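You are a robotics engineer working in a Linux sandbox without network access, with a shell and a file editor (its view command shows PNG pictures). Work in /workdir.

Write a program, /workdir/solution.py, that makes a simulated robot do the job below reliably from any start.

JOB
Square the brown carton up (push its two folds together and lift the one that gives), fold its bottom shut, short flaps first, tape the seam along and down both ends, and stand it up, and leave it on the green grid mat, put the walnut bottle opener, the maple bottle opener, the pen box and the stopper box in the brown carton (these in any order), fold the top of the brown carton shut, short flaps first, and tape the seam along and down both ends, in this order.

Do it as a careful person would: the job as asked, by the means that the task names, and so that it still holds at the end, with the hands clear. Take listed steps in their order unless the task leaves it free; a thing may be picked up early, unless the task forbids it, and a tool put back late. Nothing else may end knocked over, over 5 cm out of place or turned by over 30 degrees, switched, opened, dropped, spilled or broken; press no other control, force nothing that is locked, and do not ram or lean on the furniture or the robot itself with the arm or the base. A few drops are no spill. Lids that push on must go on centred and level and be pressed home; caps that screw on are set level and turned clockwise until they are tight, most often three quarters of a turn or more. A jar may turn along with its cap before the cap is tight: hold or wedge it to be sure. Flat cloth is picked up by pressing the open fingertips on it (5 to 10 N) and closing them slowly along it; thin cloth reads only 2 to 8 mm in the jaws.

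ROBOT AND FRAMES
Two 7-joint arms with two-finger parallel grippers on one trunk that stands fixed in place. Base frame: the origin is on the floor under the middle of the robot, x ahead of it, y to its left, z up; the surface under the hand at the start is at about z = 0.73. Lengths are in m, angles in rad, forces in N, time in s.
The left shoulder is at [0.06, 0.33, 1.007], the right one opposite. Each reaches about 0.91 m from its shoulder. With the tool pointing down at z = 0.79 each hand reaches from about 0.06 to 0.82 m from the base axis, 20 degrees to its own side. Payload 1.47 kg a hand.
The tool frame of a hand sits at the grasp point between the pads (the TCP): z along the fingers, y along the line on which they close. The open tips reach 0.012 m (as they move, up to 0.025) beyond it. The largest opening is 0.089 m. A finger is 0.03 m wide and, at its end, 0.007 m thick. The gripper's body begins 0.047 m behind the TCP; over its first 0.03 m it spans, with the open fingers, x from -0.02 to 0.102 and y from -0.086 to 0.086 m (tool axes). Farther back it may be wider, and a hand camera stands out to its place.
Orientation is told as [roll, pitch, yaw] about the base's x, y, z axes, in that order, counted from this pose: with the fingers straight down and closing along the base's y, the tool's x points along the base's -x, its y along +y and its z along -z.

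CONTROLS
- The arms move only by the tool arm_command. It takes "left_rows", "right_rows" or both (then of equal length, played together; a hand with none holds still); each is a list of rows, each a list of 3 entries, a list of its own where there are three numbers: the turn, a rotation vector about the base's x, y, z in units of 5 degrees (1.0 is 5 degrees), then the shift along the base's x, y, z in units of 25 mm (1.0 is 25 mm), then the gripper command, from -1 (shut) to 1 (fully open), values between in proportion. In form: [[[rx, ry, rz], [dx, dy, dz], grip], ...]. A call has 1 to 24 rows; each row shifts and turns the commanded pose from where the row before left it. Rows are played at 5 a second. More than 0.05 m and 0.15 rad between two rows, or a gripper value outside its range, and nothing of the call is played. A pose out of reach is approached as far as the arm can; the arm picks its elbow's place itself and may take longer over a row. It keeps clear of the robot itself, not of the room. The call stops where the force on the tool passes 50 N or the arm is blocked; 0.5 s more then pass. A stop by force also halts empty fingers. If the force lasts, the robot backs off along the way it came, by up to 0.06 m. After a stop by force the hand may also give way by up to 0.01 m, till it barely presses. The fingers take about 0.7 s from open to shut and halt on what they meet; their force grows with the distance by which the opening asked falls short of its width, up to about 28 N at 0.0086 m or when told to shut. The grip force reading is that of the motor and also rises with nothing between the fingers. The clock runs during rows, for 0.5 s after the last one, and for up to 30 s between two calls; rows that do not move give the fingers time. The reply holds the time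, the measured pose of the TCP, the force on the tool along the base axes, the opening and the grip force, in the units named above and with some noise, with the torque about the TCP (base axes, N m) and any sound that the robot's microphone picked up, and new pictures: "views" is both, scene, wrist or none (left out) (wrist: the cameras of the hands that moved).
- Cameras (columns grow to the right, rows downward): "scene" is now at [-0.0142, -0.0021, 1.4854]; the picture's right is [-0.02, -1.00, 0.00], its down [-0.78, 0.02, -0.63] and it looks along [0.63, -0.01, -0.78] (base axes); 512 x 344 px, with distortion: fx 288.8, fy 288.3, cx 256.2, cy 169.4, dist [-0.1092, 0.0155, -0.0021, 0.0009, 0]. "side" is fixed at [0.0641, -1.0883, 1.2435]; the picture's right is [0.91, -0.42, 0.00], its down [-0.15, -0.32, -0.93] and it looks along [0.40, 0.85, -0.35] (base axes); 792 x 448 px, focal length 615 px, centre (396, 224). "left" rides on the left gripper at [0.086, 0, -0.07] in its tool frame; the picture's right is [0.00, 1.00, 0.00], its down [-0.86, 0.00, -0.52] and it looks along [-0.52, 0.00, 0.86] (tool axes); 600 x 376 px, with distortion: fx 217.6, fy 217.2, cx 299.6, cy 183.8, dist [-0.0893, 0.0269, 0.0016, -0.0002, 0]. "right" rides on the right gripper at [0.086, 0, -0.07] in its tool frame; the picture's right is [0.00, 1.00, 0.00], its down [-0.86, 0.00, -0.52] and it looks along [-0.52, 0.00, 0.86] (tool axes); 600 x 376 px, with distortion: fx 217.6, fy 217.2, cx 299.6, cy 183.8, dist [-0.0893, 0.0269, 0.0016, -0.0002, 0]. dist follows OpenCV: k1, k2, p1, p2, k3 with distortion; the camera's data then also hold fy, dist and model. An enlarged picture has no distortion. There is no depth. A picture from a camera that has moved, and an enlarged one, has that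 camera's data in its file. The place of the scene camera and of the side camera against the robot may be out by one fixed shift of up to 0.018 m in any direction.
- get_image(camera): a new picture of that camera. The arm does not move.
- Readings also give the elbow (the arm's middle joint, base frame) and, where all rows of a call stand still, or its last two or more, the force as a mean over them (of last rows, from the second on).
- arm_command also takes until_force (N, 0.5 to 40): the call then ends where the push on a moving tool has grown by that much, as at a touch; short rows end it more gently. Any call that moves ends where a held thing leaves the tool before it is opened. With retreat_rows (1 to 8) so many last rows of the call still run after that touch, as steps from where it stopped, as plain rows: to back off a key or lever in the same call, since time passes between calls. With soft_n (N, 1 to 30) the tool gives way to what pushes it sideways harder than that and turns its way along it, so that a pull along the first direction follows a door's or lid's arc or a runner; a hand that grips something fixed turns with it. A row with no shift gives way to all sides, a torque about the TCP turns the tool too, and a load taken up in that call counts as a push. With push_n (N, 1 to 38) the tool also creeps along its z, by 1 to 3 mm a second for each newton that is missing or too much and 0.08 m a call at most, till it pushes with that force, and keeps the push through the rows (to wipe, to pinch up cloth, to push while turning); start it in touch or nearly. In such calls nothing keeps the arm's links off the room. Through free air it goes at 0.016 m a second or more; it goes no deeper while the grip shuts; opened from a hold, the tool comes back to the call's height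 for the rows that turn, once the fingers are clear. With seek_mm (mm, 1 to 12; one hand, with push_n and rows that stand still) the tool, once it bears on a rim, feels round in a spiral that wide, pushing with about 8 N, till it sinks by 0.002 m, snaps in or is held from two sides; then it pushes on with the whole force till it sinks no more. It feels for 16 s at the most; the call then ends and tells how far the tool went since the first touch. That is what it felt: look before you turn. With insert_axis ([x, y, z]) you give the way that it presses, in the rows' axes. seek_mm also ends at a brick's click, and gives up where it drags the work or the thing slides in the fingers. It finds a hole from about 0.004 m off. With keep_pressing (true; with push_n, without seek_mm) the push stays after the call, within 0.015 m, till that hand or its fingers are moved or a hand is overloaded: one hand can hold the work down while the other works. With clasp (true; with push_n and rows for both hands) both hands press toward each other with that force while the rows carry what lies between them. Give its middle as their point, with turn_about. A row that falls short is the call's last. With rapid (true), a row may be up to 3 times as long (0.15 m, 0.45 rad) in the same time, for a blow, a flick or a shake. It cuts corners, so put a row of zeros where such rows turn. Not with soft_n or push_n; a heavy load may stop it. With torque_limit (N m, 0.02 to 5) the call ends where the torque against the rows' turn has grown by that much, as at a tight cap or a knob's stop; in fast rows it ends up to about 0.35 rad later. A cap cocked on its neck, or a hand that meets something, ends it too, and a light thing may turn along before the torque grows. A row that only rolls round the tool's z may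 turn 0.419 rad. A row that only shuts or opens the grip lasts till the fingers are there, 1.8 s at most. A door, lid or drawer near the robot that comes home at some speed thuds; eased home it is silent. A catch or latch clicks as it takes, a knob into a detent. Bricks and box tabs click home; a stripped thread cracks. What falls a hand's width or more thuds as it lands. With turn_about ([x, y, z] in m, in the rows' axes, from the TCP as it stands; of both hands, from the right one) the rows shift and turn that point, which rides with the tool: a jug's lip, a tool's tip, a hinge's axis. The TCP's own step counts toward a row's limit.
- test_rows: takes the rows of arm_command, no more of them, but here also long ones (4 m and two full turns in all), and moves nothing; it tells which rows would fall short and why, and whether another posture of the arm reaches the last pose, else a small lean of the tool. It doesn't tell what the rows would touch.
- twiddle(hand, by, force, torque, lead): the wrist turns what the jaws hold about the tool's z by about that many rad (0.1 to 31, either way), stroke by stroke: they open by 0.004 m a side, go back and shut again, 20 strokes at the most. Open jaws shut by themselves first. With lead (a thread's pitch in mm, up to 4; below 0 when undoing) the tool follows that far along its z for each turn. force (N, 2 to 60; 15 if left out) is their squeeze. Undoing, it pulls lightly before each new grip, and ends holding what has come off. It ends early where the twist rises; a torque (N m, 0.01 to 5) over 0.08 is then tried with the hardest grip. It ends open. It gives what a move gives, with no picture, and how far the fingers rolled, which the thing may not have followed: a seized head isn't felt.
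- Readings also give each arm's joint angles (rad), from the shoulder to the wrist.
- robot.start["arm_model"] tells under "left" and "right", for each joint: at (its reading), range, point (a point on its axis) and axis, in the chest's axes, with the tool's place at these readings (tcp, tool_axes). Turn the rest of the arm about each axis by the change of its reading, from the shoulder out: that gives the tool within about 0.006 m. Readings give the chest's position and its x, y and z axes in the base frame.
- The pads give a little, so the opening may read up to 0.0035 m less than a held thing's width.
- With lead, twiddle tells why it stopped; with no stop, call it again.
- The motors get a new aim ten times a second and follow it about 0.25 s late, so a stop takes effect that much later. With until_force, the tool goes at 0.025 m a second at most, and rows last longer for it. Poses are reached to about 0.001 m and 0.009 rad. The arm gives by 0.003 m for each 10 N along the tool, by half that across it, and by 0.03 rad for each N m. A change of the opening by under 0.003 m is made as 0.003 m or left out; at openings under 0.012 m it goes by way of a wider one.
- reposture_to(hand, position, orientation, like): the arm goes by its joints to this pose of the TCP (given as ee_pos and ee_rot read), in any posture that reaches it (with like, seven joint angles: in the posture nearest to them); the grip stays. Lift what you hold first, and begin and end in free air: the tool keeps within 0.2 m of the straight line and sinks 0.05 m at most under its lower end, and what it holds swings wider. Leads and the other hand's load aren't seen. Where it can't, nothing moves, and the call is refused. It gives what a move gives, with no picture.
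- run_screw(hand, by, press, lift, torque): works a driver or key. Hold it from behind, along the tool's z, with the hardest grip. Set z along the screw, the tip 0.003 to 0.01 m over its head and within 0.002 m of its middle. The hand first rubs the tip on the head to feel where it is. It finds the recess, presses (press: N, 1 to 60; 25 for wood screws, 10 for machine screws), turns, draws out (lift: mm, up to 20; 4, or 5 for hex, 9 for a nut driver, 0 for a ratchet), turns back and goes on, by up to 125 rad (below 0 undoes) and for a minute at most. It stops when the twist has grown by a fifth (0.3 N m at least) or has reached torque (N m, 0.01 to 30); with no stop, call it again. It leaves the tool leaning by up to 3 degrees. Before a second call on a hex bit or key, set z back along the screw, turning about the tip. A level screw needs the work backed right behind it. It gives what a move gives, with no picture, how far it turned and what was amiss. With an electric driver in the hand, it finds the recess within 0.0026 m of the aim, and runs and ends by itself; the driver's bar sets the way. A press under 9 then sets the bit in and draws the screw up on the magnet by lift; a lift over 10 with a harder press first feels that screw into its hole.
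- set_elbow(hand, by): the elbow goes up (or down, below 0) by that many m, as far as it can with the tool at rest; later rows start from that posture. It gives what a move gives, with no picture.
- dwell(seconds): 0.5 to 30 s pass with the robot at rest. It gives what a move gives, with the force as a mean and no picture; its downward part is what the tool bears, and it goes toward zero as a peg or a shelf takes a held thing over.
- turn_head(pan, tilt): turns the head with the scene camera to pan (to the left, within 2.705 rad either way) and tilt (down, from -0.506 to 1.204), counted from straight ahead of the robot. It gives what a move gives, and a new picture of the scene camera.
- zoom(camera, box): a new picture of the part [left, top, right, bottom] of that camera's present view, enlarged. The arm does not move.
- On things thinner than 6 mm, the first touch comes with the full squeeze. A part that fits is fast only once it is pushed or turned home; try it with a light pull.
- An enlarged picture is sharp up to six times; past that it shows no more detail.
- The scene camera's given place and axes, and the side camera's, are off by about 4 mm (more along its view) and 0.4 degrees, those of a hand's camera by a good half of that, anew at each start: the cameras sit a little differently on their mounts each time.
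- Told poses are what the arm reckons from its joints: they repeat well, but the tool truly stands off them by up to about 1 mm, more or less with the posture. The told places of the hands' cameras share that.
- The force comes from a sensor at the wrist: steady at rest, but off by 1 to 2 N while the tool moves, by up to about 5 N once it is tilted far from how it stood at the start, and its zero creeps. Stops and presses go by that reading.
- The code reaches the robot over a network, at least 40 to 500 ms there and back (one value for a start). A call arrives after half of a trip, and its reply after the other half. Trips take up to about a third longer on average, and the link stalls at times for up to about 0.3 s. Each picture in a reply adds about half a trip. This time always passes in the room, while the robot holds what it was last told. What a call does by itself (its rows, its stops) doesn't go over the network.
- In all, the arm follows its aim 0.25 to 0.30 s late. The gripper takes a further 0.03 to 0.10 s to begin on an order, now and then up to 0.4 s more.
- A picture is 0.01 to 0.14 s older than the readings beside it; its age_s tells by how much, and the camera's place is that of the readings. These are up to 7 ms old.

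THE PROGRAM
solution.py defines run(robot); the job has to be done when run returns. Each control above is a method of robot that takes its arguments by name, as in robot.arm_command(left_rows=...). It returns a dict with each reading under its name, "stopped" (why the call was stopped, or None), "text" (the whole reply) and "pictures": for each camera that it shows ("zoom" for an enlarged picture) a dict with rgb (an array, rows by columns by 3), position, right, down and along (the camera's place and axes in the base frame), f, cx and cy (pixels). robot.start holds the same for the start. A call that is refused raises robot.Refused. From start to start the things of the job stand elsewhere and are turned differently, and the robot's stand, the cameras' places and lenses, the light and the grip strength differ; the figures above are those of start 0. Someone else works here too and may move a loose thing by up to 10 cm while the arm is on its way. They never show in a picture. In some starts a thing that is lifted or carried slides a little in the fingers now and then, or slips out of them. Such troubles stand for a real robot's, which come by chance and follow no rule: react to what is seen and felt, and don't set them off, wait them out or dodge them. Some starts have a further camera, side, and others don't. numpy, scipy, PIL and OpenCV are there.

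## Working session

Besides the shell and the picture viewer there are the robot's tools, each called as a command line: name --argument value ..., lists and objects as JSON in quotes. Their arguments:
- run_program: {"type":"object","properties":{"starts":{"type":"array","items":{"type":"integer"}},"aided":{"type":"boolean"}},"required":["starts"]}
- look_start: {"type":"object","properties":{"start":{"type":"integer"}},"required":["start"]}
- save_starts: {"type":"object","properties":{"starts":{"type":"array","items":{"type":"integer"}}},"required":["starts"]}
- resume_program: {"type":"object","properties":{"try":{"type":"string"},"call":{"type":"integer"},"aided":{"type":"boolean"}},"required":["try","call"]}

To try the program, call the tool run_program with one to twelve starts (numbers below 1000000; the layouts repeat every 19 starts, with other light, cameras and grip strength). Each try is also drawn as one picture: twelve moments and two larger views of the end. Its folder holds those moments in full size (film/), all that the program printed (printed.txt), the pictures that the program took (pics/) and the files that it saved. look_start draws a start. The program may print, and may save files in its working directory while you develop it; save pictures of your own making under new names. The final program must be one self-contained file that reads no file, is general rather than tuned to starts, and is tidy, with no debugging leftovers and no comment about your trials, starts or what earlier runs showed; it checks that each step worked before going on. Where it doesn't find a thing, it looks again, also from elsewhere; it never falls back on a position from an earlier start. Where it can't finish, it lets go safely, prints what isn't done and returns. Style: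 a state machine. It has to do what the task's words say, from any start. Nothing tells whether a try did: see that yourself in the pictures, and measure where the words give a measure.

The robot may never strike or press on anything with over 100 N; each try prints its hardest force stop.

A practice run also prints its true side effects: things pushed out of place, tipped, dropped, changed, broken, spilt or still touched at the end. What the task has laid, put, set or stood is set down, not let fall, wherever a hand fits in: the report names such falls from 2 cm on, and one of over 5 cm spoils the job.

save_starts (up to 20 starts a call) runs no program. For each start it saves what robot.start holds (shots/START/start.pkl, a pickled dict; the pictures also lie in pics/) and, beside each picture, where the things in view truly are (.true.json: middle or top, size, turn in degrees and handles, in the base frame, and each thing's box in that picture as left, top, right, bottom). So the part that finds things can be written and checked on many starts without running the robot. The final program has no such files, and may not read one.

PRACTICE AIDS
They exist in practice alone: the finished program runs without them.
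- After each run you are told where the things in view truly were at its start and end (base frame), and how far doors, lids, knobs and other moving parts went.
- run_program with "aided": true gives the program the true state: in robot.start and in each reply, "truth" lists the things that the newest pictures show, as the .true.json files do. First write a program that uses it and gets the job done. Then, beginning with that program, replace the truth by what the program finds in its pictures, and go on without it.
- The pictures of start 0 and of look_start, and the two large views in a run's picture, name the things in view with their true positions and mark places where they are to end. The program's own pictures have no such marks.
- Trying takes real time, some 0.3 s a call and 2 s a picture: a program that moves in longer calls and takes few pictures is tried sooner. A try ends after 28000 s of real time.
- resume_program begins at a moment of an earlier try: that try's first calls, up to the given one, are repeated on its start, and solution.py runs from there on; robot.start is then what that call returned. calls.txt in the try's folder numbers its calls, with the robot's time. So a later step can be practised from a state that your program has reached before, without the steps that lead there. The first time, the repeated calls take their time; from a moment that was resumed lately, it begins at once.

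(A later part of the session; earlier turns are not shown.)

```bash
cd /workdir && cat src/a_base.py
```

```text
"""Squares, tapes, fills and closes a carton with two arms and a tape gun."""
import re
from collections import Counter, namedtuple
from contextlib import suppress
from itertools import product

import cv2
import numpy as np
from scipy import ndimage
from scipy.optimize import least_squares
from scipy.spatial.transform import Rotation

DEG = np.pi / 180
EX, EY, EZ = np.eye(3)
HANDS = ('left', 'right')
SIDE = {'left': 1, 'right': -1}
HAND_DOWN = np.diag([-1.0, 1.0, -1.0])
WIDEST = 0.089
FINGER_HALF = 0.015
WRIST, REACH = 0.247, 0.705
TABLE = 0.73

# The carton, between the middles of its boards.
HALF_LONG, HALF_WIDE, HALF_HIGH, FLAP, BOARD = 0.1118, 0.077, 0.048, 0.076, 0.0036
TOP, END = HALF_HIGH + BOARD / 2, HALF_LONG + BOARD / 2
ON_FLAPS = TABLE + FLAP + HALF_HIGH
WORK_YAW = 15
MAT = (0.3, 0.45)

# The tape gun in its own frame: x from the handle to the nose, z up as it lies.
GUN_HEIGHT = 0.029
GUN_GRASP = np.array([-0.055, -0.017, 0.002])
GUN_ROLLER = np.array([0.141, -0.051, 0.0])
ROLLER_RADIUS = 0.012


class Trouble(Exception):
    """A step did not go as planned."""


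# ---------------------------------------------------------------- geometry

def vec(*numbers):
    return np.array(numbers, float)


def unit(v):
    return v / (np.linalg.norm(v, axis=-1, keepdims=True) + 1e-12)


def sin(degrees):
    return np.sin(degrees * DEG)


def cos(degrees):
    return np.cos(degrees * DEG)


def turn(axis, degrees):
    return Rotation.from_rotvec(np.asarray(axis, float) * degrees * DEG).as_matrix()


def turn_vector(rotation):
    return Rotation.from_matrix(rotation).as_rotvec()


def tool(along, camera):
    """The hand's axes, with its fingers along one direction and its camera toward another."""
    z = unit(along)
    x = unit(camera - z * (camera @ z))
    return np.column_stack([x, np.cross(z, x), z])


def leaning(camera, toward, degrees):
    """A hand that points down, with its wrist leaning toward a level direction."""
    return turn(unit(np.cross(EZ, toward)), degrees) @ tool(-EZ, camera)


def tip_reach(width):
    """How far the fingertips stand beyond the TCP at an opening."""
    return np.interp(width, [0, 0.03, 0.05, 0.07, WIDEST], [0.025, 0.025, 0.023, 0.019, 0.012])


class Place:
    """A level frame: where a thing is and how it is turned."""

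    def __init__(self, x, y, z, yaw, shear=90.0):
        self.point, self.yaw, self.shear = vec(x, y, z), yaw, shear
        self.axes = turn(EZ, yaw)
        self.ex, self.ey, _ = self.axes.T

    def at(self, x, y, z):
        return self.point + self.axes @ vec(x, y, z)

    def local(self, points):
        return (points - self.point) @ self.axes


# ---------------------------------------------------------------- motion

# Joint angles about which the arms work.
POSTURE = {
    'park': {'left': [-0.3, 0.0, 0.0, 2.1, 0.0, 1.0, -0.6], 'right': [0.3, 0.0, 0.0, 2.1, 0.0, 1.0, 0.6]},
    'lookout': {'left': [0.5, 0.0, -0.2, 1.9, 0.0, 1.2, -2.6], 'right': [-0.3, 0.1, 0.0, 1.8, 0.0, 1.3, 2.7]},
    'fold': {'left': [0.5, 0.6, 0.1, 1.6, 0.0, 0.9, 2.2], 'right': [0.0, 0.5, -0.2, 1.8, 0.1, 1.1, 1.4]},
    'upend': [-0.2, 0.5, 1.2, 2.4, 0.3, -0.8, -1.8],
    'pinch': {'left': [0.3, 0.6, 0.3, 1.3, 0.0, 0.9, 0.8], 'right': [0.0, 0.4, 0.0, 1.5, 0.0, 1.1, 0.0]},
    'gun': [-0.3, 0.3, 0.0, 1.8, 0.0, 0.9, 2.5],
    'tape': [-0.2, 0.3, -0.2, 2.15, 0.05, -0.7, 0.8],
    'fill': [-0.3, 0.2, 0.0, 1.8, 0.0, 1.1, 0.0],
    'clasp': {'left': [0.6, 0.3, -0.3, 2.3, 1.9, 1.1, -2.5], 'right': [-0.6, 0.9, 0.4, 1.4, 0.6, 1.5, -2.2]},
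}
PARK = {'left': vec(0.36, 0.52, 1.12), 'right': vec(0.36, -0.56, 1.12)}
LOOKOUT = {'left': vec(0.45, 0.05, 1.06), 'right': vec(0.48, -0.52, 1.06)}


class Chain:
    """The kinematics of one arm, used to pick postures that keep clear of the joints' limits."""

    def __init__(self, model, chest, chest_axes):
        self.zero = np.array(model['at'])
        self.low, self.high = np.array(model['range']).T
        self.points = chest + np.array(model['point']) @ chest_axes
        self.axes = np.array(model['axis']) @ chest_axes
        self.tcp = chest + np.array(model['tcp']) @ chest_axes
        self.tool = (np.array(model['tool_axes']) @ chest_axes).T

    def forward(self, joints):
        turns = Rotation.from_rotvec(self.axes * (joints - self.zero)[:, None]).as_matrix()
        rotation, shift, points, axes = np.eye(3), np.zeros(3), [], []
        for point, axis, turned in zip(self.points, self.axes, turns):
            points.append(rotation @ point + shift)
            axes.append(rotation @ axis)
            shift, rotation = shift + rotation @ (point - turned @ point), rotation @ turned
        tcp = rotation @ self.tcp + shift
        jacobian = np.vstack([np.cross(axes, tcp - points).T, 0.3 * np.array(axes).T])
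        return tcp, rotation @ self.tool, jacobian, points

    def room(self, joints):
        return np.minimum(joints - self.low, self.high - joints).min()

    def solve(self, point, axes, seed, ease=True):
        """The joint angles near the seed that reach a pose, eased off their limits; None if there are none."""
        joints = np.clip(seed, self.low, self.high)
        for count in range(0 if ease else 15, 60):
            tcp, rotation, jacobian, _ = self.forward(joints)
            error = np.r_[point - tcp, 0.3 * turn_vector(axes @ rotation.T)]
            if count >= 15 and np.linalg.norm(error) < 3e-4:
                return joints
            away = 2 * (np.clip(joints, self.low + 0.2, self.high - 0.2) - joints) * (count < 15)
            if ease and count >= 15:
                jacobian = jacobian * (np.abs(joints - np.clip(joints, self.low + 0.03, self.high - 0.03)) == 0)
            inverse = jacobian.T @ np.linalg.inv(jacobian @ jacobian.T + 1e-4 * np.eye(6))
            step = inverse @ (error - jacobian @ away) + away
            joints = np.clip(joints + step * min(1, 0.3 / (np.abs(step).max() + 1e-9)), self.low, self.high)
        return None


class Aim:
    """A waypoint of a hand; what is left out stays as it is."""

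    def __init__(self, point=None, axes=None, width=None, rows=1):
        self.point, self.axes, self.width, self.rows = point, axes, width, rows


class Arms:
    """Keeps the commanded poses of the hands and turns waypoints into rows."""

    def __init__(self, robot):
        self.robot = robot
        self.reading = robot.start
        chest = np.array(robot.start['chest position']), np.array(robot.start['chest axes'])
        self.chain = {hand: Chain(robot.start['arm_model'][hand], *chest) for hand in HANDS}
        self.point, self.axes, self.loads = {}, {}, {}
        self.sounds = ''
        self.opening = {hand: self.width(hand) for hand in HANDS}
        for hand in HANDS:
            self.sync(hand)

    def pose(self, hand):
        turned = Rotation.from_euler('xyz', self.reading[hand + '_ee_rot']).as_matrix()
        return np.array(self.reading[hand + '_ee_pos']), turned @ HAND_DOWN

    def force(self, hand):
        return np.array(self.reading[hand + '_ft_force'])

    def width(self, hand):
        return self.reading[hand + '_gripper_width']

    def joints(self, hand):
        return np.array(self.reading[hand + '_joint angles'])

    def spare_reach(self, hand, aim):
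        """How much farther from the shoulder the wrist could be in a pose."""
        return REACH - np.linalg.norm(aim.point - WRIST * aim.axes[:, 2] - self.chain[hand].points[1])

    def balls(self, camera):
        """Balls (x, y, z, radius) that cover those parts of the arms that a camera may see."""
        balls = []
        for hand in HANDS:
            point, axes = self.pose(hand)
            half, tip = self.width(hand) / 2, tip_reach(self.width(hand))
            parts = [(x, side * (half + y), z, radius) for side in (1, -1) for x in (-0.009, 0.009) for y, z, radius in
                     ((0.003, tip - 0.005, 0.01), (0.004, tip - 0.017, 0.011), (0.008, tip - 0.032, 0.015),
                      (0.018, -0.035, 0.02), (0.02, -0.055, 0.025))]
            if camera != hand:
                parts += [(0, 0, z, 0.06) for z in (-0.095, -0.13, -0.17, -0.21)] + [(0.085, 0, -0.09, 0.04)]
                joints = self.chain[hand].forward(self.joints(hand))[3]
                balls += [(*centre, 0.075) for first, last in zip(joints, joints[1:]) for centre in np.linspace(first, last, 7)]
            balls += [(*(point + axes @ part[:3]), part[3]) for part in parts]
        return np.array(balls)

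    def heard(self, sound):
        """Whether a sound was picked up since this was last asked."""
        sounds, self.sounds = self.sounds, ''
        return sound in sounds

    def sync(self, hand):
        self.point[hand], self.axes[hand] = self.pose(hand)

    def _rows(self, paths, step, swing):
        """Cuts the paths into rows; each row comes with the state that it ends in."""
        state = {hand: (self.point[hand], self.axes[hand], self.opening[hand]) for hand in paths}
        rows = {hand: [] for hand in paths}
        for index in range(max(map(len, paths.values()))):
            legs, count = {}, 1
            for hand, path in paths.items():
                aim = path[index] if index < len(path) else Aim()
                point, axes, width = state[hand]
                shift = np.zeros(3) if aim.point is None else aim.point - point
                twist = np.zeros(3) if aim.axes is None else turn_vector(aim.axes @ axes.T)
                legs[hand] = shift, twist, width if aim.width is None else aim.width
                length = max(np.linalg.norm(shift) / step, np.linalg.norm(twist) / swing)
                count = max(count, aim.rows, int(np.ceil(length - 1e-6)))
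            for hand, (shift, twist, width) in legs.items():
                grip = float(np.clip(2 * width / WIDEST - 1, -1, 1))
                row = [(twist / count / (5 * DEG)).tolist(), (shift / count / 0.025).tolist(), grip]
                for _ in range(count):
                    point, axes, _ = state[hand]
                    state[hand] = point + shift / count, turn(twist, 1 / count / DEG) @ axes, width
                    rows[hand].append((row, state[hand]))
        return rows

    def move(self, step=0.04, swing=0.12, rest=0, touch=None, **paths):
        """Runs each named hand through its waypoints. Tells whether a touch ended the move."""
        paths = {hand: list(path) for hand, path in paths.items()}
        if rest:
            longest = max(map(len, paths.values()))
            for path in paths.values():
                path += [Aim()] * (longest - len(path)) + [Aim(rows=rest)]
        rows = self._rows(paths, step, swing)
        options = {} if touch is None else {'until_force': touch}
        for first in range(0, max(map(len, rows.values())), 24):
            part = {hand: rows[hand][first:first + 24] for hand in rows}
            self.reading = self.robot.arm_command(**{hand + '_rows': [row for row, _ in part[hand]] for hand in part}, **options)
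            self.sounds += ' '.join(re.findall('^heard.*', self.reading['text'], re.MULTILINE))
            for hand in part:
                self.point[hand], self.axes[hand], self.opening[hand] = part[hand][-1][1]
            why = self.reading['stopped']
            if why:
                for hand in HANDS:
                    self.sync(hand)
            self.check_loads()
            if why:
                if 'left the tool' in why:
                    reached = first + int(re.search(r'\d+', why).group()) - 1
                    return self.move(step, swing, 0, touch,
                                     **{hand: [Aim(*state) for _, state in rows[hand][reached:]] for hand in rows})
                if touch is None:
                    raise Trouble(why)
                return True
            for hand in part:
                self._check_arrival(hand)
        return False

    def check_loads(self):
        for hand, (name, width) in list(self.loads.items()):
            if self.width(hand) < width / 2:
                del self.loads[hand]
                raise Trouble(f'the {name} slipped out of the {hand} hand')

    def _check_arrival(self, hand):
        slack = 0.005 + 0.0008 * np.linalg.norm(self.force(hand))
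        miss = np.linalg.norm(self.pose(hand)[0] - self.point[hand])
        if miss > slack:
            self.sync(hand)
            if miss > 0.03:
                raise Trouble(f'the {hand} hand fell short by {miss:.3f} m')

    def go(self, hand, *path, **options):
        return self.move(**{hand: path}, **options)

    def shift(self, hand, by, **options):
        return self.go(hand, Aim(self.point[hand] + by), **options)

    def grasp(self, hand, name, least, most):
        """Shuts the fingers on a thing of a known width, which from then on is watched for slipping out."""
        self.go(hand, Aim(width=0, rows=5))
        if not least < self.width(hand) < most:
            raise Trouble(f'the {hand} hand did not get hold of the {name}')
        self.loads[hand] = name, self.width(hand)

    def release(self, hand, width):
        self.loads.pop(hand, None)
        self.go(hand, Aim(width=width, rows=4))

    def approach(self, newtons=6, **paths):
        """A slow move on which nothing ought to be met."""
        if self.move(step=0.005, swing=0.05, touch=newtons, **paths):
            raise Trouble('a hand met something on its way')

    def wind(self, hand, aim, **options):
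        """Goes straight to a pose in free air, rolling the wrist the way round that keeps it off its limit."""
        point, axes, chain = self.point[hand], self.axes[hand], self.chain[hand]
        normal = np.cross(axes[:, 2], aim.axes[:, 2])
        tilt = np.arctan2(np.linalg.norm(normal), axes[:, 2] @ aim.axes[:, 2]) / DEG
        normal = unit(normal)
        roll = turn_vector((turn(normal, tilt) @ axes).T @ aim.axes)[2] / DEG

        def path(degrees):
            return [Aim(point + (aim.point - point) * k, turn(normal, tilt * k) @ axes @ turn(EZ, degrees * k), aim.width)
                    for k in np.linspace(0, 1, int(abs(degrees) / 25) + 2)[1:]]

        def room(waypoints):
            joints = self.joints(hand)
            for waypoint in waypoints:
                joints = chain.solve(waypoint.point, waypoint.axes, joints, ease=False)
                if joints is None:
                    return -1.0
            return chain.high[6] - abs(joints[6])

        short, long = path(roll), path(roll - np.copysign(360, roll))
        self.go(hand, *(short if room(short) >= min(0.3, room(long)) else long), **options)

    def swing_to(self, hand, point, axes, like, splits=3):
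        """Goes by the joints to a pose in free air, in a posture like the given one; in parts, if it would swing wide."""
        chain, start = self.chain[hand], self.joints(hand)
        solved = chain.solve(point, axes, np.array(like))
        goal = np.array(like) if solved is None else solved
        way = np.array([chain.forward(joints)[0] for joints in np.linspace(start, goal, 9)])
        sag = way[[0, -1], 2].min() - way[:, 2].min()
        bow = np.linalg.norm(way - np.linspace(way[0], way[-1], 9), axis=1).max()
        if not splits or solved is None or (sag < 0.025 and bow < 0.2):
            angles = Rotation.from_matrix(axes @ HAND_DOWN).as_euler('xyz')
            try:
                self.reading = self.robot.reposture_to(
                    hand=hand, position=point.tolist(), orientation=angles.tolist(), like=goal.tolist())
            except self.robot.Refused:
                if not splits:
                    raise
            else:
                self.sync(hand)
                self.check_loads()
                if self.reading['stopped']:
                    raise Trouble(f"a change of posture was stopped: {self.reading['stopped']}")
                return
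        between = (start + goal) / 2
        between += np.linalg.pinv(chain.forward(between)[2][:3]) @ ((sag + 0.03) * EZ)
        self.swing_to(hand, *chain.forward(between)[:2], between, splits - 1)
        self.swing_to(hand, point, axes, goal, splits - 1)

    def park(self, *hands):
        for hand in hands:
            self.swing_to(hand, PARK[hand], tool(-EZ, EX), POSTURE['park'][hand])

    def press(self, hand, way, newtons, free, stiffness, most):
        """Creeps along a direction till the push over the free reading is as asked. Returns the way gone."""
        gone = 0.0
        for _ in range(14):
            lack = newtons + (self.force(hand) - free) @ way
            if -0.4 * newtons < lack < 0.2 * newtons:
                return gone
            step = np.clip(lack / stiffness, -0.004, 0.004)
            gone += step
            if gone > most:
                break
            self.shift(hand, step * way, rest=2)
        raise Trouble(f'the {hand} hand found nothing to press on')
```

```bash
cd /workdir && sed -n 1,380p src/d_job.py
```

```text
# ---------------------------------------------------------------- the job

STEPS = ('square the carton', 'fold and tape its bottom', 'stand it up on the mat',
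         *(f'put the {name} in' for name in GOODS), 'fold and tape its top', 'leave the tape gun in its place')

# The state that takes over after trouble in a state; any other state is tried again.
FALLBACK = {
    'survey': 'review_mat',
    **dict.fromkeys(('make_room', 'square', 'upend', 'overfold'), 'review'),
    **dict.fromkeys(('short_flaps', 'long_flaps', 'shut', 'check_tape', 'turn_over', 'shift_carton'), 'review_carton'),
    **dict.fromkeys(('first_end', 'seam', 'last_end', 'down_end'), 'leave_seam'),
    **dict.fromkeys(('take_gun', 'put_gun'), 'review_gun'),
    **dict.fromkeys(('pick', 'fetch', 'stow'), 'review_goods'),
}
MOST_VISITS = 7


class Job:
    """The state machine: each state is a method that returns the name of the next one."""

    def __init__(self, robot):
        self.robot = robot
        self.arms = Arms(robot)
        self.eyes = Eyes(robot, self.arms)
        self.visits = Counter()
        self.done = set()
        self.mat = self.box = self.work = None
        self.upright = self.holding_flaps = False
        # The gun: where it lies and belongs; the hand's pose on it, as planned with and as first seen.
        self.gun = self.gun_home = self.hold = self.first_seen = None
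        # Taping: the force with the roller in free air, the height at which it presses, and where the seam ends.
        self.free = self.ride = self.far = None
        # The goods still to pack and their places; a free spot within easy reach; how the present one is held.
        self.waiting, self.goods = list(GOODS), {}
        self.spot = self.choice = self.held = None

    def step(self, state):
        where = state, self.upright, len(self.waiting)
        self.visits[where] += 1
        if self.visits[where] > MOST_VISITS:
            return 'give_up'
        try:
            return getattr(self, state)()
        except (Trouble, self.robot.Refused) as trouble:
            print(f'{state}: {trouble}')
            return FALLBACK.get(state, state)

    # -- after trouble

    def back_off(self, *hands):
        """Lowers what the hands hold till it stands, opens them a little, draws them back and parks them."""
        arms = self.arms
        for hand in hands:
            arms.sync(hand)
            if arms.loads.pop(hand, None):
                arms.shift(hand, (TABLE - arms.point[hand][2]) * EZ, step=0.005, touch=4)
        arms.move(**{hand: [Aim(width=min(arms.width(hand) + 0.02, WIDEST), rows=4)] for hand in hands})
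        back = {hand: arms.point[hand] - 0.04 * arms.axes[hand][:, 2] for hand in hands if arms.point[hand][2] < 1.04}
        if back:
            with suppress(Trouble, self.robot.Refused):
                arms.move(step=0.02, **{hand: [Aim(point), Aim(vec(*point[:2], max(1.04, point[2])))] for hand, point in back.items()})
        arms.park(*hands)

    def review_mat(self):
        for hand in HANDS[::-1]:
            self.arms.swing_to(hand, LOOKOUT[hand], HAND_DOWN, POSTURE['lookout'][hand])
        return 'survey'

    def review(self):
        """Sees how far the carton has been opened and stood up."""
        self.back_off(*HANDS)
        self.box = self.eyes.any_carton(self.mat)
        if self.box.point[2] > TABLE:
            return 'overfold'
        return 'upend' if self.box.shear > 35 else 'make_room'

    def review_carton(self):
        """Sees where the carton stands and how far its flaps are folded."""
        self.back_off(*HANDS)
        self.holding_flaps = False
        self.box, flaps = self.eyes.standing_carton(self.box, OPEN, SHORTS_IN, HALF_SHUT, SHUT, camera='any')
        if abs(self.box.shear - 90) > 8 and max(flaps) < 25 and not self.upright:
            return 'overfold'
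        if apart(self.box, self.work) > 0.03:
            return 'shift_carton'
        if self.upright and self.waiting:
            return 'pick'
        if min(flaps) > 75:
            return 'check_tape'
        return 'shut' if min(flaps) > 22 else 'short_flaps'

    def review_gun(self):
        if 'right' in self.arms.loads:
            return 'put_gun'
        self.back_off('right')
        self.gun = self.eyes.gun(self.gun_home, (0.25, 0.3), 'scene' if self.holding_flaps else 'any')
        return 'take_gun'

    def review_goods(self):
        arms, name = self.arms, self.waiting[0]
        if 'left' in arms.loads:
            arms.go('left', Aim(vec(*arms.point['left'][:2], self.hub()[2])), step=0.02)
            return 'fetch'
        over_carton = clearance(self.box, (2 * HALF_WIDE, 2 * HALF_LONG), arms.point['left'][None]) < 0.02
        self.back_off('left')
        try:
            self.goods[name] = self.find_good(name)
        except Trouble:
            if not over_carton:
                raise
            print(f'the {name} fell over the carton and is not on the table')
            self.done.add(f'put the {self.waiting.pop(0)} in')
        return 'review_carton'

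    def give_up(self):
        """Sets down what the hands hold and takes them away."""
        last = [move for hand, move in zip(HANDS, (self.fetch, self.put_gun)) if hand in self.arms.loads]
        for move in (*last, lambda: self.back_off(*HANDS)):
            with suppress(Trouble, self.robot.Refused):
                move()
        print('Not done:', '; '.join(step for step in STEPS if step not in self.done))
        return 'stop'

    # -- looking round

    def see_carton(self, *expected):
        """Finds the standing carton anew; it has to be square, at the work place, and its upper flaps about as expected."""
        box, flaps = self.eyes.standing_carton(self.box, *expected)
        self.box = Place(*box.point, box.yaw)
        if abs(box.shear - 90) > 8 or np.abs(flaps - np.array(expected)).min(axis=0).max() > 25:
            raise Trouble('the carton is not folded as it should be')
        if apart(box, self.work) > 0.035:
            raise Trouble('the carton is not at the work place')
        return self.box

    def find_good(self, name):
        return self.eyes.good(name, Place(*self.mat.at(0.04, 0.38, 0), 0), (0.28, 0.33), 'any')

    def survey(self):
        """Sees the mat with each hand's camera from both sides, which trues the cameras."""
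        arms, eyes = self.arms, self.eyes
        lane = {'left': 0.05, 'right': -0.3}
        arms.move(**{hand: [Aim(vec(0.45, lane[hand], 1.03), HAND_DOWN, WIDEST)] for hand in HANDS})
        views = [eyes.glance(hand) for hand in HANDS]
        for hand in HANDS:
            arms.swing_to(hand, vec(0.62, lane[hand], 1.03), tool(-EZ, EX), POSTURE['park'][hand])
            views.append(eyes.glance(hand))
        arms.park(*HANDS)
        eyes.face_table()
        self.mat = eyes.calibrate(views)
        return 'find_things'

    def find_things(self):
        self.goods = {name: self.find_good(name) for name in GOODS}
        self.gun = self.gun_home = self.eyes.gun(Place(*self.mat.at(0, -0.35, 0), 0), (0.2, 0.16), 'any')
        self.box = Place(*self.mat.at(0, 0.075, 0), 0)
        return 'make_room'

    def obstacles(self):
        shapes = [good_shape(name, place) for name, place in self.goods.items()] + [gun_shape(self.gun_home)]
        return np.vstack([footprint(shape) for shape in shapes])

    def goods_edge(self):
        """The y of the goods' rightmost corner."""
        return min(good_shape(name, place)[0][:, 1].min() for name, place in self.goods.items())

    def work_place(self, slack, z):
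        """Where both hands reach the carton best, at most some way before the middle of the mat, and clear of the goods."""
        x, y, _ = self.mat.point
        return Place(np.clip(0.55, x - slack, x + 0.04),
                     np.clip(-0.15, y - 0.04, min(y + 0.09, self.goods_edge() - 0.145)), z, WORK_YAW)

    # -- squaring

    def make_room(self):
        """Slides the flat carton till there is room for the fingers at both of its folds."""
        arms, mat, obstacles = self.arms, self.mat.point, self.obstacles()
        flat = self.box = self.eyes.flat_carton(self.box, 'any')
        centre = flat.at(0, (FOLD['left'] + FOLD['right']) / 2, 0)

        def moved(x, y, yaw):
            return Place(*(centre + vec(x, y, 0)), flat.yaw + yaw)

        def room(place):
            away = FLAT[1] / 2 + 0.023
            gaps = [clearance(Place(*place.at(0, side * away, 0), place.yaw), (0.1, 0.03), obstacles) for side in (1, -1)]
            return min(*gaps, arms.spare_reach('left', Aim(place.at(0, away, 0.17), HAND_DOWN)))

        def depth(place):
            return prism(place, rectangle(*FLAT), 0, 0)[:, 0].max()

        def merit(slide):
            place = moved(*slide)
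            swept = min(clearance(moved(*(share * slide)), FLAT, obstacles) for share in (0.25, 0.5, 0.75, 1))
            if swept < least or depth(place) > deepest or place.point[0] < mat[0] - 0.09:
                return -1
            return min(room(place), 0.016) - 0.04 * np.linalg.norm(slide[:2]) - 0.0001 * abs(slide[2]) - 0.00005 * abs(place.yaw)

        now = moved(0, 0, 0)
        if room(now) > 0.005:
            return 'square'
        least, deepest = min(0.005, clearance(now, FLAT, obstacles)), max(depth(now), mat[0] + 0.14)
        goal = moved(*max(vec(*product(np.arange(-0.1, 0.045, 0.01), np.arange(-0.08, 0.085, 0.01), range(-16, 17, 4))), key=merit))
        if room(goal) < room(now) + 0.003:
            if room(now) > 0:
                return 'square'
            raise Trouble('there is no room at the folds of the flat carton')
        top = (2 * BOARD + tip_reach(0.08)) * EZ
        arms.go('right', Aim(centre + 0.2 * EZ, tool(-EZ, flat.ex), 0.08), Aim(centre + top + 0.03 * EZ))
        arms.go('right', Aim(centre + top + 0.004 * EZ), step=0.015, rest=3)
        arms.press('right', -EZ, 8, arms.force('right'), 2500, 0.015)
        arms.go('right', Aim(arms.point['right'] + goal.point - centre, tool(-EZ, goal.ex)), step=0.005, swing=0.03)
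        arms.shift('right', 0.15 * EZ)
        arms.park('right')
        return 'make_room'

    def square(self):
        arms, mat, flat = self.arms, self.mat.point, self.box
        for hand in HANDS:
            out = SIDE[hand] * flat.ey
            arms.swing_to(hand, flat.at(0, FOLD[hand], 0.17) + 0.02 * out, tool(-EZ, out), POSTURE['fold'][hand])
        fold = {hand: flat.at(0, FOLD[hand], 0) for hand in HANDS}
        out = {hand: SIDE[hand] * flat.ey for hand in HANDS}
        if apart(flat, self.eyes.flat_carton(flat, 'left')) > 0.012:
            raise Trouble('the flat carton has been moved')
        arms.move(**{hand: [Aim(fold[hand] + 0.021 * out[hand] + 0.08 * EZ, width=0.05)] for hand in HANDS})
        arms.approach(**{hand: [Aim(fold[hand] + 0.021 * out[hand] + 0.025 * EZ)] for hand in HANDS})
        arms.shift('left', -0.003 * out['left'])
        if not arms.shift('right', -0.026 * out['right'], step=0.001, touch=4):
            raise Trouble('the folds were not where they were seen')
        arms.shift('right', -0.005 * out['right'], rest=2)

        contact = vec(-0.015, 0, 0.018)
        axes = dict(arms.axes)
        offset = {hand: arms.point[hand] + axes[hand] @ contact - fold[hand] for hand in HANDS}
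        corner = flat.at(0, -0.11, 0)
        left_end = min(self.goods_edge() - 0.065, max(0.0, mat[1] + 0.11))
        stage = vec(np.clip(0.57 + 0.4 * left_end, mat[0] - 0.08, mat[0] + 0.09), left_end - 0.22, TABLE)

        def hold(opened, raised, lean, carried):
            """Both hands at the folds, with the carton opened and its front wall raised about their corner."""
            yaw = turn(EZ, -flat.yaw * carried)
            along, pivot = yaw @ flat.ey, corner + (stage - corner) * carried
            left = pivot + yaw @ offset['left'] + 0.22 * (cos(raised) * along + sin(raised) * EZ)
            right = pivot + yaw @ offset['right'] + 0.15 * (sin(opened - raised) * EZ - cos(opened - raised) * along)
            left_axes, right_axes = turn(np.cross(EZ, along), lean) @ yaw @ axes['left'], yaw @ axes['right']
            return Aim(left - left_axes @ contact, left_axes), Aim(right - right_axes @ contact, right_axes)

        keys = vec([0, 0, 0, 0], [30, 30, 4, 0], [38, 38, 6, 0.1], [60, 40, 10, 0.6], [90, 45, 10, 1],
                   [115, 52, 10, 1], [105, 42, 14, 1], [98, 25, 22, 1], [95, 8, 24, 1])
        for begin, end in zip(keys, keys[1:]):
            count = int(np.abs((end - begin) * [1, 1, 1, 40]).max() / 2.5) + 1
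            left, right = zip(*(hold(*key) for key in np.linspace(begin, end, count + 1)[1:]))
            arms.move(left=left, right=right)
        arms.shift('right', -0.06 * EY, step=0.004)
        arms.shift('left', 0.025 * EY, step=0.003)
        arms.move(left=[Aim(arms.point['left'] + vec(0, 0.03, 0.12)), Aim(arms.point['left'] + vec(-0.05, 0.12, 0.25))],
                  right=[Aim(arms.point['right'] + vec(0, -0.03, 0.08)), Aim(arms.point['right'] + vec(0, -0.1, 0.15))])
        arms.park('right')
        self.box = Place(stage[0], stage[1] + 0.11, TABLE, 0, 60)
        return 'upend'

    def upend(self):
        """Takes the lying carton by its upper bottom flap and stands it on its top flaps."""
        arms = self.arms
        box = self.eyes.lying_carton(self.box)
        if box.shear < 35:
            raise Trouble('the carton has not stayed open')
        hinge = box.at(-HALF_HIGH, 0.04 - HALF_WIDE * cos(box.shear), 0.15 * sin(box.shear) + 0.005)

        def pitched(degrees):
            return box.axes @ turn(EY, degrees) @ turn(EZ, -45) @ tool(EX, -EY)

        flap = hinge + box.axes @ vec(-0.064, 0, 0.003)
        raised = hinge + box.axes @ turn(EY, 25) @ vec(-0.064, 0, 0)
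        ahead = pitched(25)[:, 2]
        arms.swing_to('left', vec(0.52, flap[1] + 0.03, 1.02), pitched(25), POSTURE['upend'])
        arms.go('left', Aim(flap - 0.07 * ahead + 0.07 * EZ, width=0.08), Aim(flap - 0.06 * ahead), Aim(flap), step=0.02)
        arms.go('left', *(Aim(flap + (raised - flap) * k, width=0.08 * (1 - k), rows=2) for k in (0.25, 0.5, 0.75, 1)),
                rest=4)
        x = 0.06 + max(self.mat.point[0] - 0.085, min(box.point[0], 0.55)) - box.point[0]
        y = 0.07 - HALF_WIDE * cos(box.shear)
        arms.go('left', Aim(raised + 0.02 * box.ex + 0.07 * EZ, pitched(45)), Aim(box.at(x - 0.02, y, 0.27), pitched(80)),
                Aim(box.at(x + 0.005, y, 0.27), pitched(100)), step=0.01, swing=0.05)
        arms.go('left', Aim(box.at(x + 0.005, y, 0.249)), Aim(box.at(x, y, 0.239), pitched(90)), step=0.005, swing=0.05)
        arms.go('left', Aim(width=0.04, rows=4), Aim(box.at(x, y + 0.05, 0.30)), Aim(box.at(x - 0.05, y + 0.25, 0.33)), step=0.025)
        centre = box.at(x - HALF_WIDE * sin(box.shear), y - 0.04, ON_FLAPS - TABLE)
        self.box = Place(*centre, box.yaw, box.shear)
        return 'overfold'

    def overfold(self):
        """Bends the upright creases past square, so that they stay so, and sets the carton at the work place."""
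        arms = self.arms
        box, _ = self.eyes.standing_carton(self.box, OPEN)

        def hold(place, lift):
            axes = turn(EZ, place.shear - 90) @ leaning(place.ex, -place.ex, 15)
            return {hand: Aim(place.at(0, SIDE[hand] * HALF_LONG, 0.101 + lift), axes) for hand in HANDS}

        for hand, aim in hold(box, 0.085).items():
            arms.swing_to(hand, aim.point, aim.axes, POSTURE['pinch'][hand])
        arms.move(step=0.02, **{hand: [Aim(width=0.05, rows=2), aim, Aim(width=0, rows=5)] for hand, aim in hold(box, 0).items()})
        work = self.work_place(0.06, box.point[2])
        near = box.point - 0.02 * EX
        keys = [hold(box, 0.01)] + [hold(Place(*near, box.yaw, shear), 0.01) for shear in (140, 90)]
        keys += [hold(Place(*(near + (work.point - near) * k), box.yaw + (work.yaw - box.yaw) * k), 0.01)
                 for k in np.linspace(0.2, 1, 5)]
        arms.move(step=0.015, swing=0.06, **{hand: [key[hand] for key in keys] for hand in HANDS})
        arms.move(step=0.005, **{hand: [aim, Aim(width=0.04, rows=4)] for hand, aim in hold(work, 0).items()})
        arms.move(step=0.02, **{hand: [aim] for hand, aim in hold(work, 0.06).items()})
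        self.box = self.work = work
        return 'short_flaps'

    # -- flaps

    def short_flaps(self):
        """Folds both short flaps against each other; the right hand's open fingers end holding both down."""
        arms = self.arms
        box = self.see_carton(OPEN, SHORTS_IN)
        self.done.add('square the carton')

        def on_flap(side, x, angle, radius, gap):
            """A point over the outer face of a short flap."""
            gap += BOARD / 2
            return box.at(x, side * (HALF_LONG - radius * sin(angle) + gap * cos(angle)),
                          HALF_HIGH - 0.004 + radius * cos(angle) + gap * sin(angle))

        def left(angle, radius=0.0, gap=0.0):
            lean = np.interp(angle, [40, 90], [20, 38])
            axes = leaning(box.ey, box.ey, lean)
            tip = on_flap(1, 0.018, angle, radius + 0.041, gap + FINGER_HALF * abs(cos(angle + lean)))
            return Aim(tip - tip_reach(0) * axes[:, 2], axes, 0)

        def right(angle, radius=0.0, gap=0.0):
            tip = on_flap(-1, 0.018, angle, radius + np.interp(angle, [0, 55, 90], [0.047, 0.056, 0.067]), gap)
            return Aim(tip + WIDEST / 2 * box.ey + tip_reach(WIDEST) * EZ, tool(-EZ, box.ex), WIDEST)

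        arms.wind('left', Aim(box.at(0.018, HALF_LONG + 0.06, 0.19), left(0).axes, 0))
        arms.wind('right', right(0, 0.1, 0.015))
        arms.move(left=[left(0, 0.06, 0.02)], right=[right(0, 0.065, 0.015)])
        arms.move(left=[left(0, 0, 0.015)], right=[right(0, 0, 0.015)], step=0.02)
        both = np.linspace(0, 55, 12)
        arms.move(left=[left(a) for a in both], right=[right(a) for a in both])
        arms.go('left', *(left(a) for a in np.linspace(60, 96, 8)))
        arms.go('right', *(right(a) for a in np.linspace(60, 93, 8)), rest=2)
        arms.go('left', Aim(arms.point['left'] + 0.02 * EZ + 0.01 * box.ey), Aim(box.at(0.0, HALF_LONG + 0.06, 0.15)), step=0.02)
        return 'long_flaps'

    def crease(self, hand, angle, back=0.0, lift=0.0, width=None):
        """A hand at the end of a long flap: the left hand takes the near one, the right hand the far one."""
        side, box = SIDE[hand], self.box
        roll = turn(box.ey, side * angle)
        axes = roll @ leaning(side * box.ey, side * box.ey, 57)
        point = box.at(-side * HALF_WIDE, side * 0.106, HALF_HIGH) + roll @ (0.064 * EZ)
        return Aim(point - back * axes[:, 2] + lift * EZ, axes, width)

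    def long_flaps(self):
        """Creases each long flap with a pinch, so that it stays leaning in over the short ones."""
        arms, box = self.arms, self.box
        for hand in HANDS:
            if hand == 'right':
                arms.go(hand, Aim(arms.point[hand] + 0.11 * EZ), self.crease(hand, 18, 0.0, 0.06, 0.07), step=0.03)
            arms.go(hand, self.crease(hand, 18, 0.015, 0.05, 0.07), self.crease(hand, 18), Aim(width=0, rows=5), step=0.02)
            arms.go(hand, *(self.crease(hand, angle) for angle in np.linspace(22, 68, 11)))
        arms.move(**{hand: [self.crease(hand, angle) for angle in np.linspace(63, 42, 5)] for hand in HANDS})
        arms.move(step=0.02, **{hand: [Aim(width=0.03, rows=3), self.crease(hand, 42, 0.08)] for hand in HANDS})
        arms.move(**{hand: [Aim(box.at(0, SIDE[hand] * 0.24, 0.2), leaning(box.ex, SIDE[hand] * box.ey, 20))] for hand in HANDS})
        return 'shut'

    def shut(self):
        """Presses both long flaps flat with the left hand's fingers astride the seam, and holds them so."""
        arms = self.arms
        box = self.see_carton(HALF_SHUT, SHUT)
        axes = leaning(-box.ey, box.ey, 40)

        def astride(angle, lift=0.0):
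            width = min(WIDEST, 2 * (HALF_WIDE - 0.057 * sin(angle) + BOARD / 2 * cos(angle)))
            tips = box.at(0, 0.075, HALF_HIGH + 0.057 * cos(angle) + BOARD / 2 * sin(angle) + lift)
```

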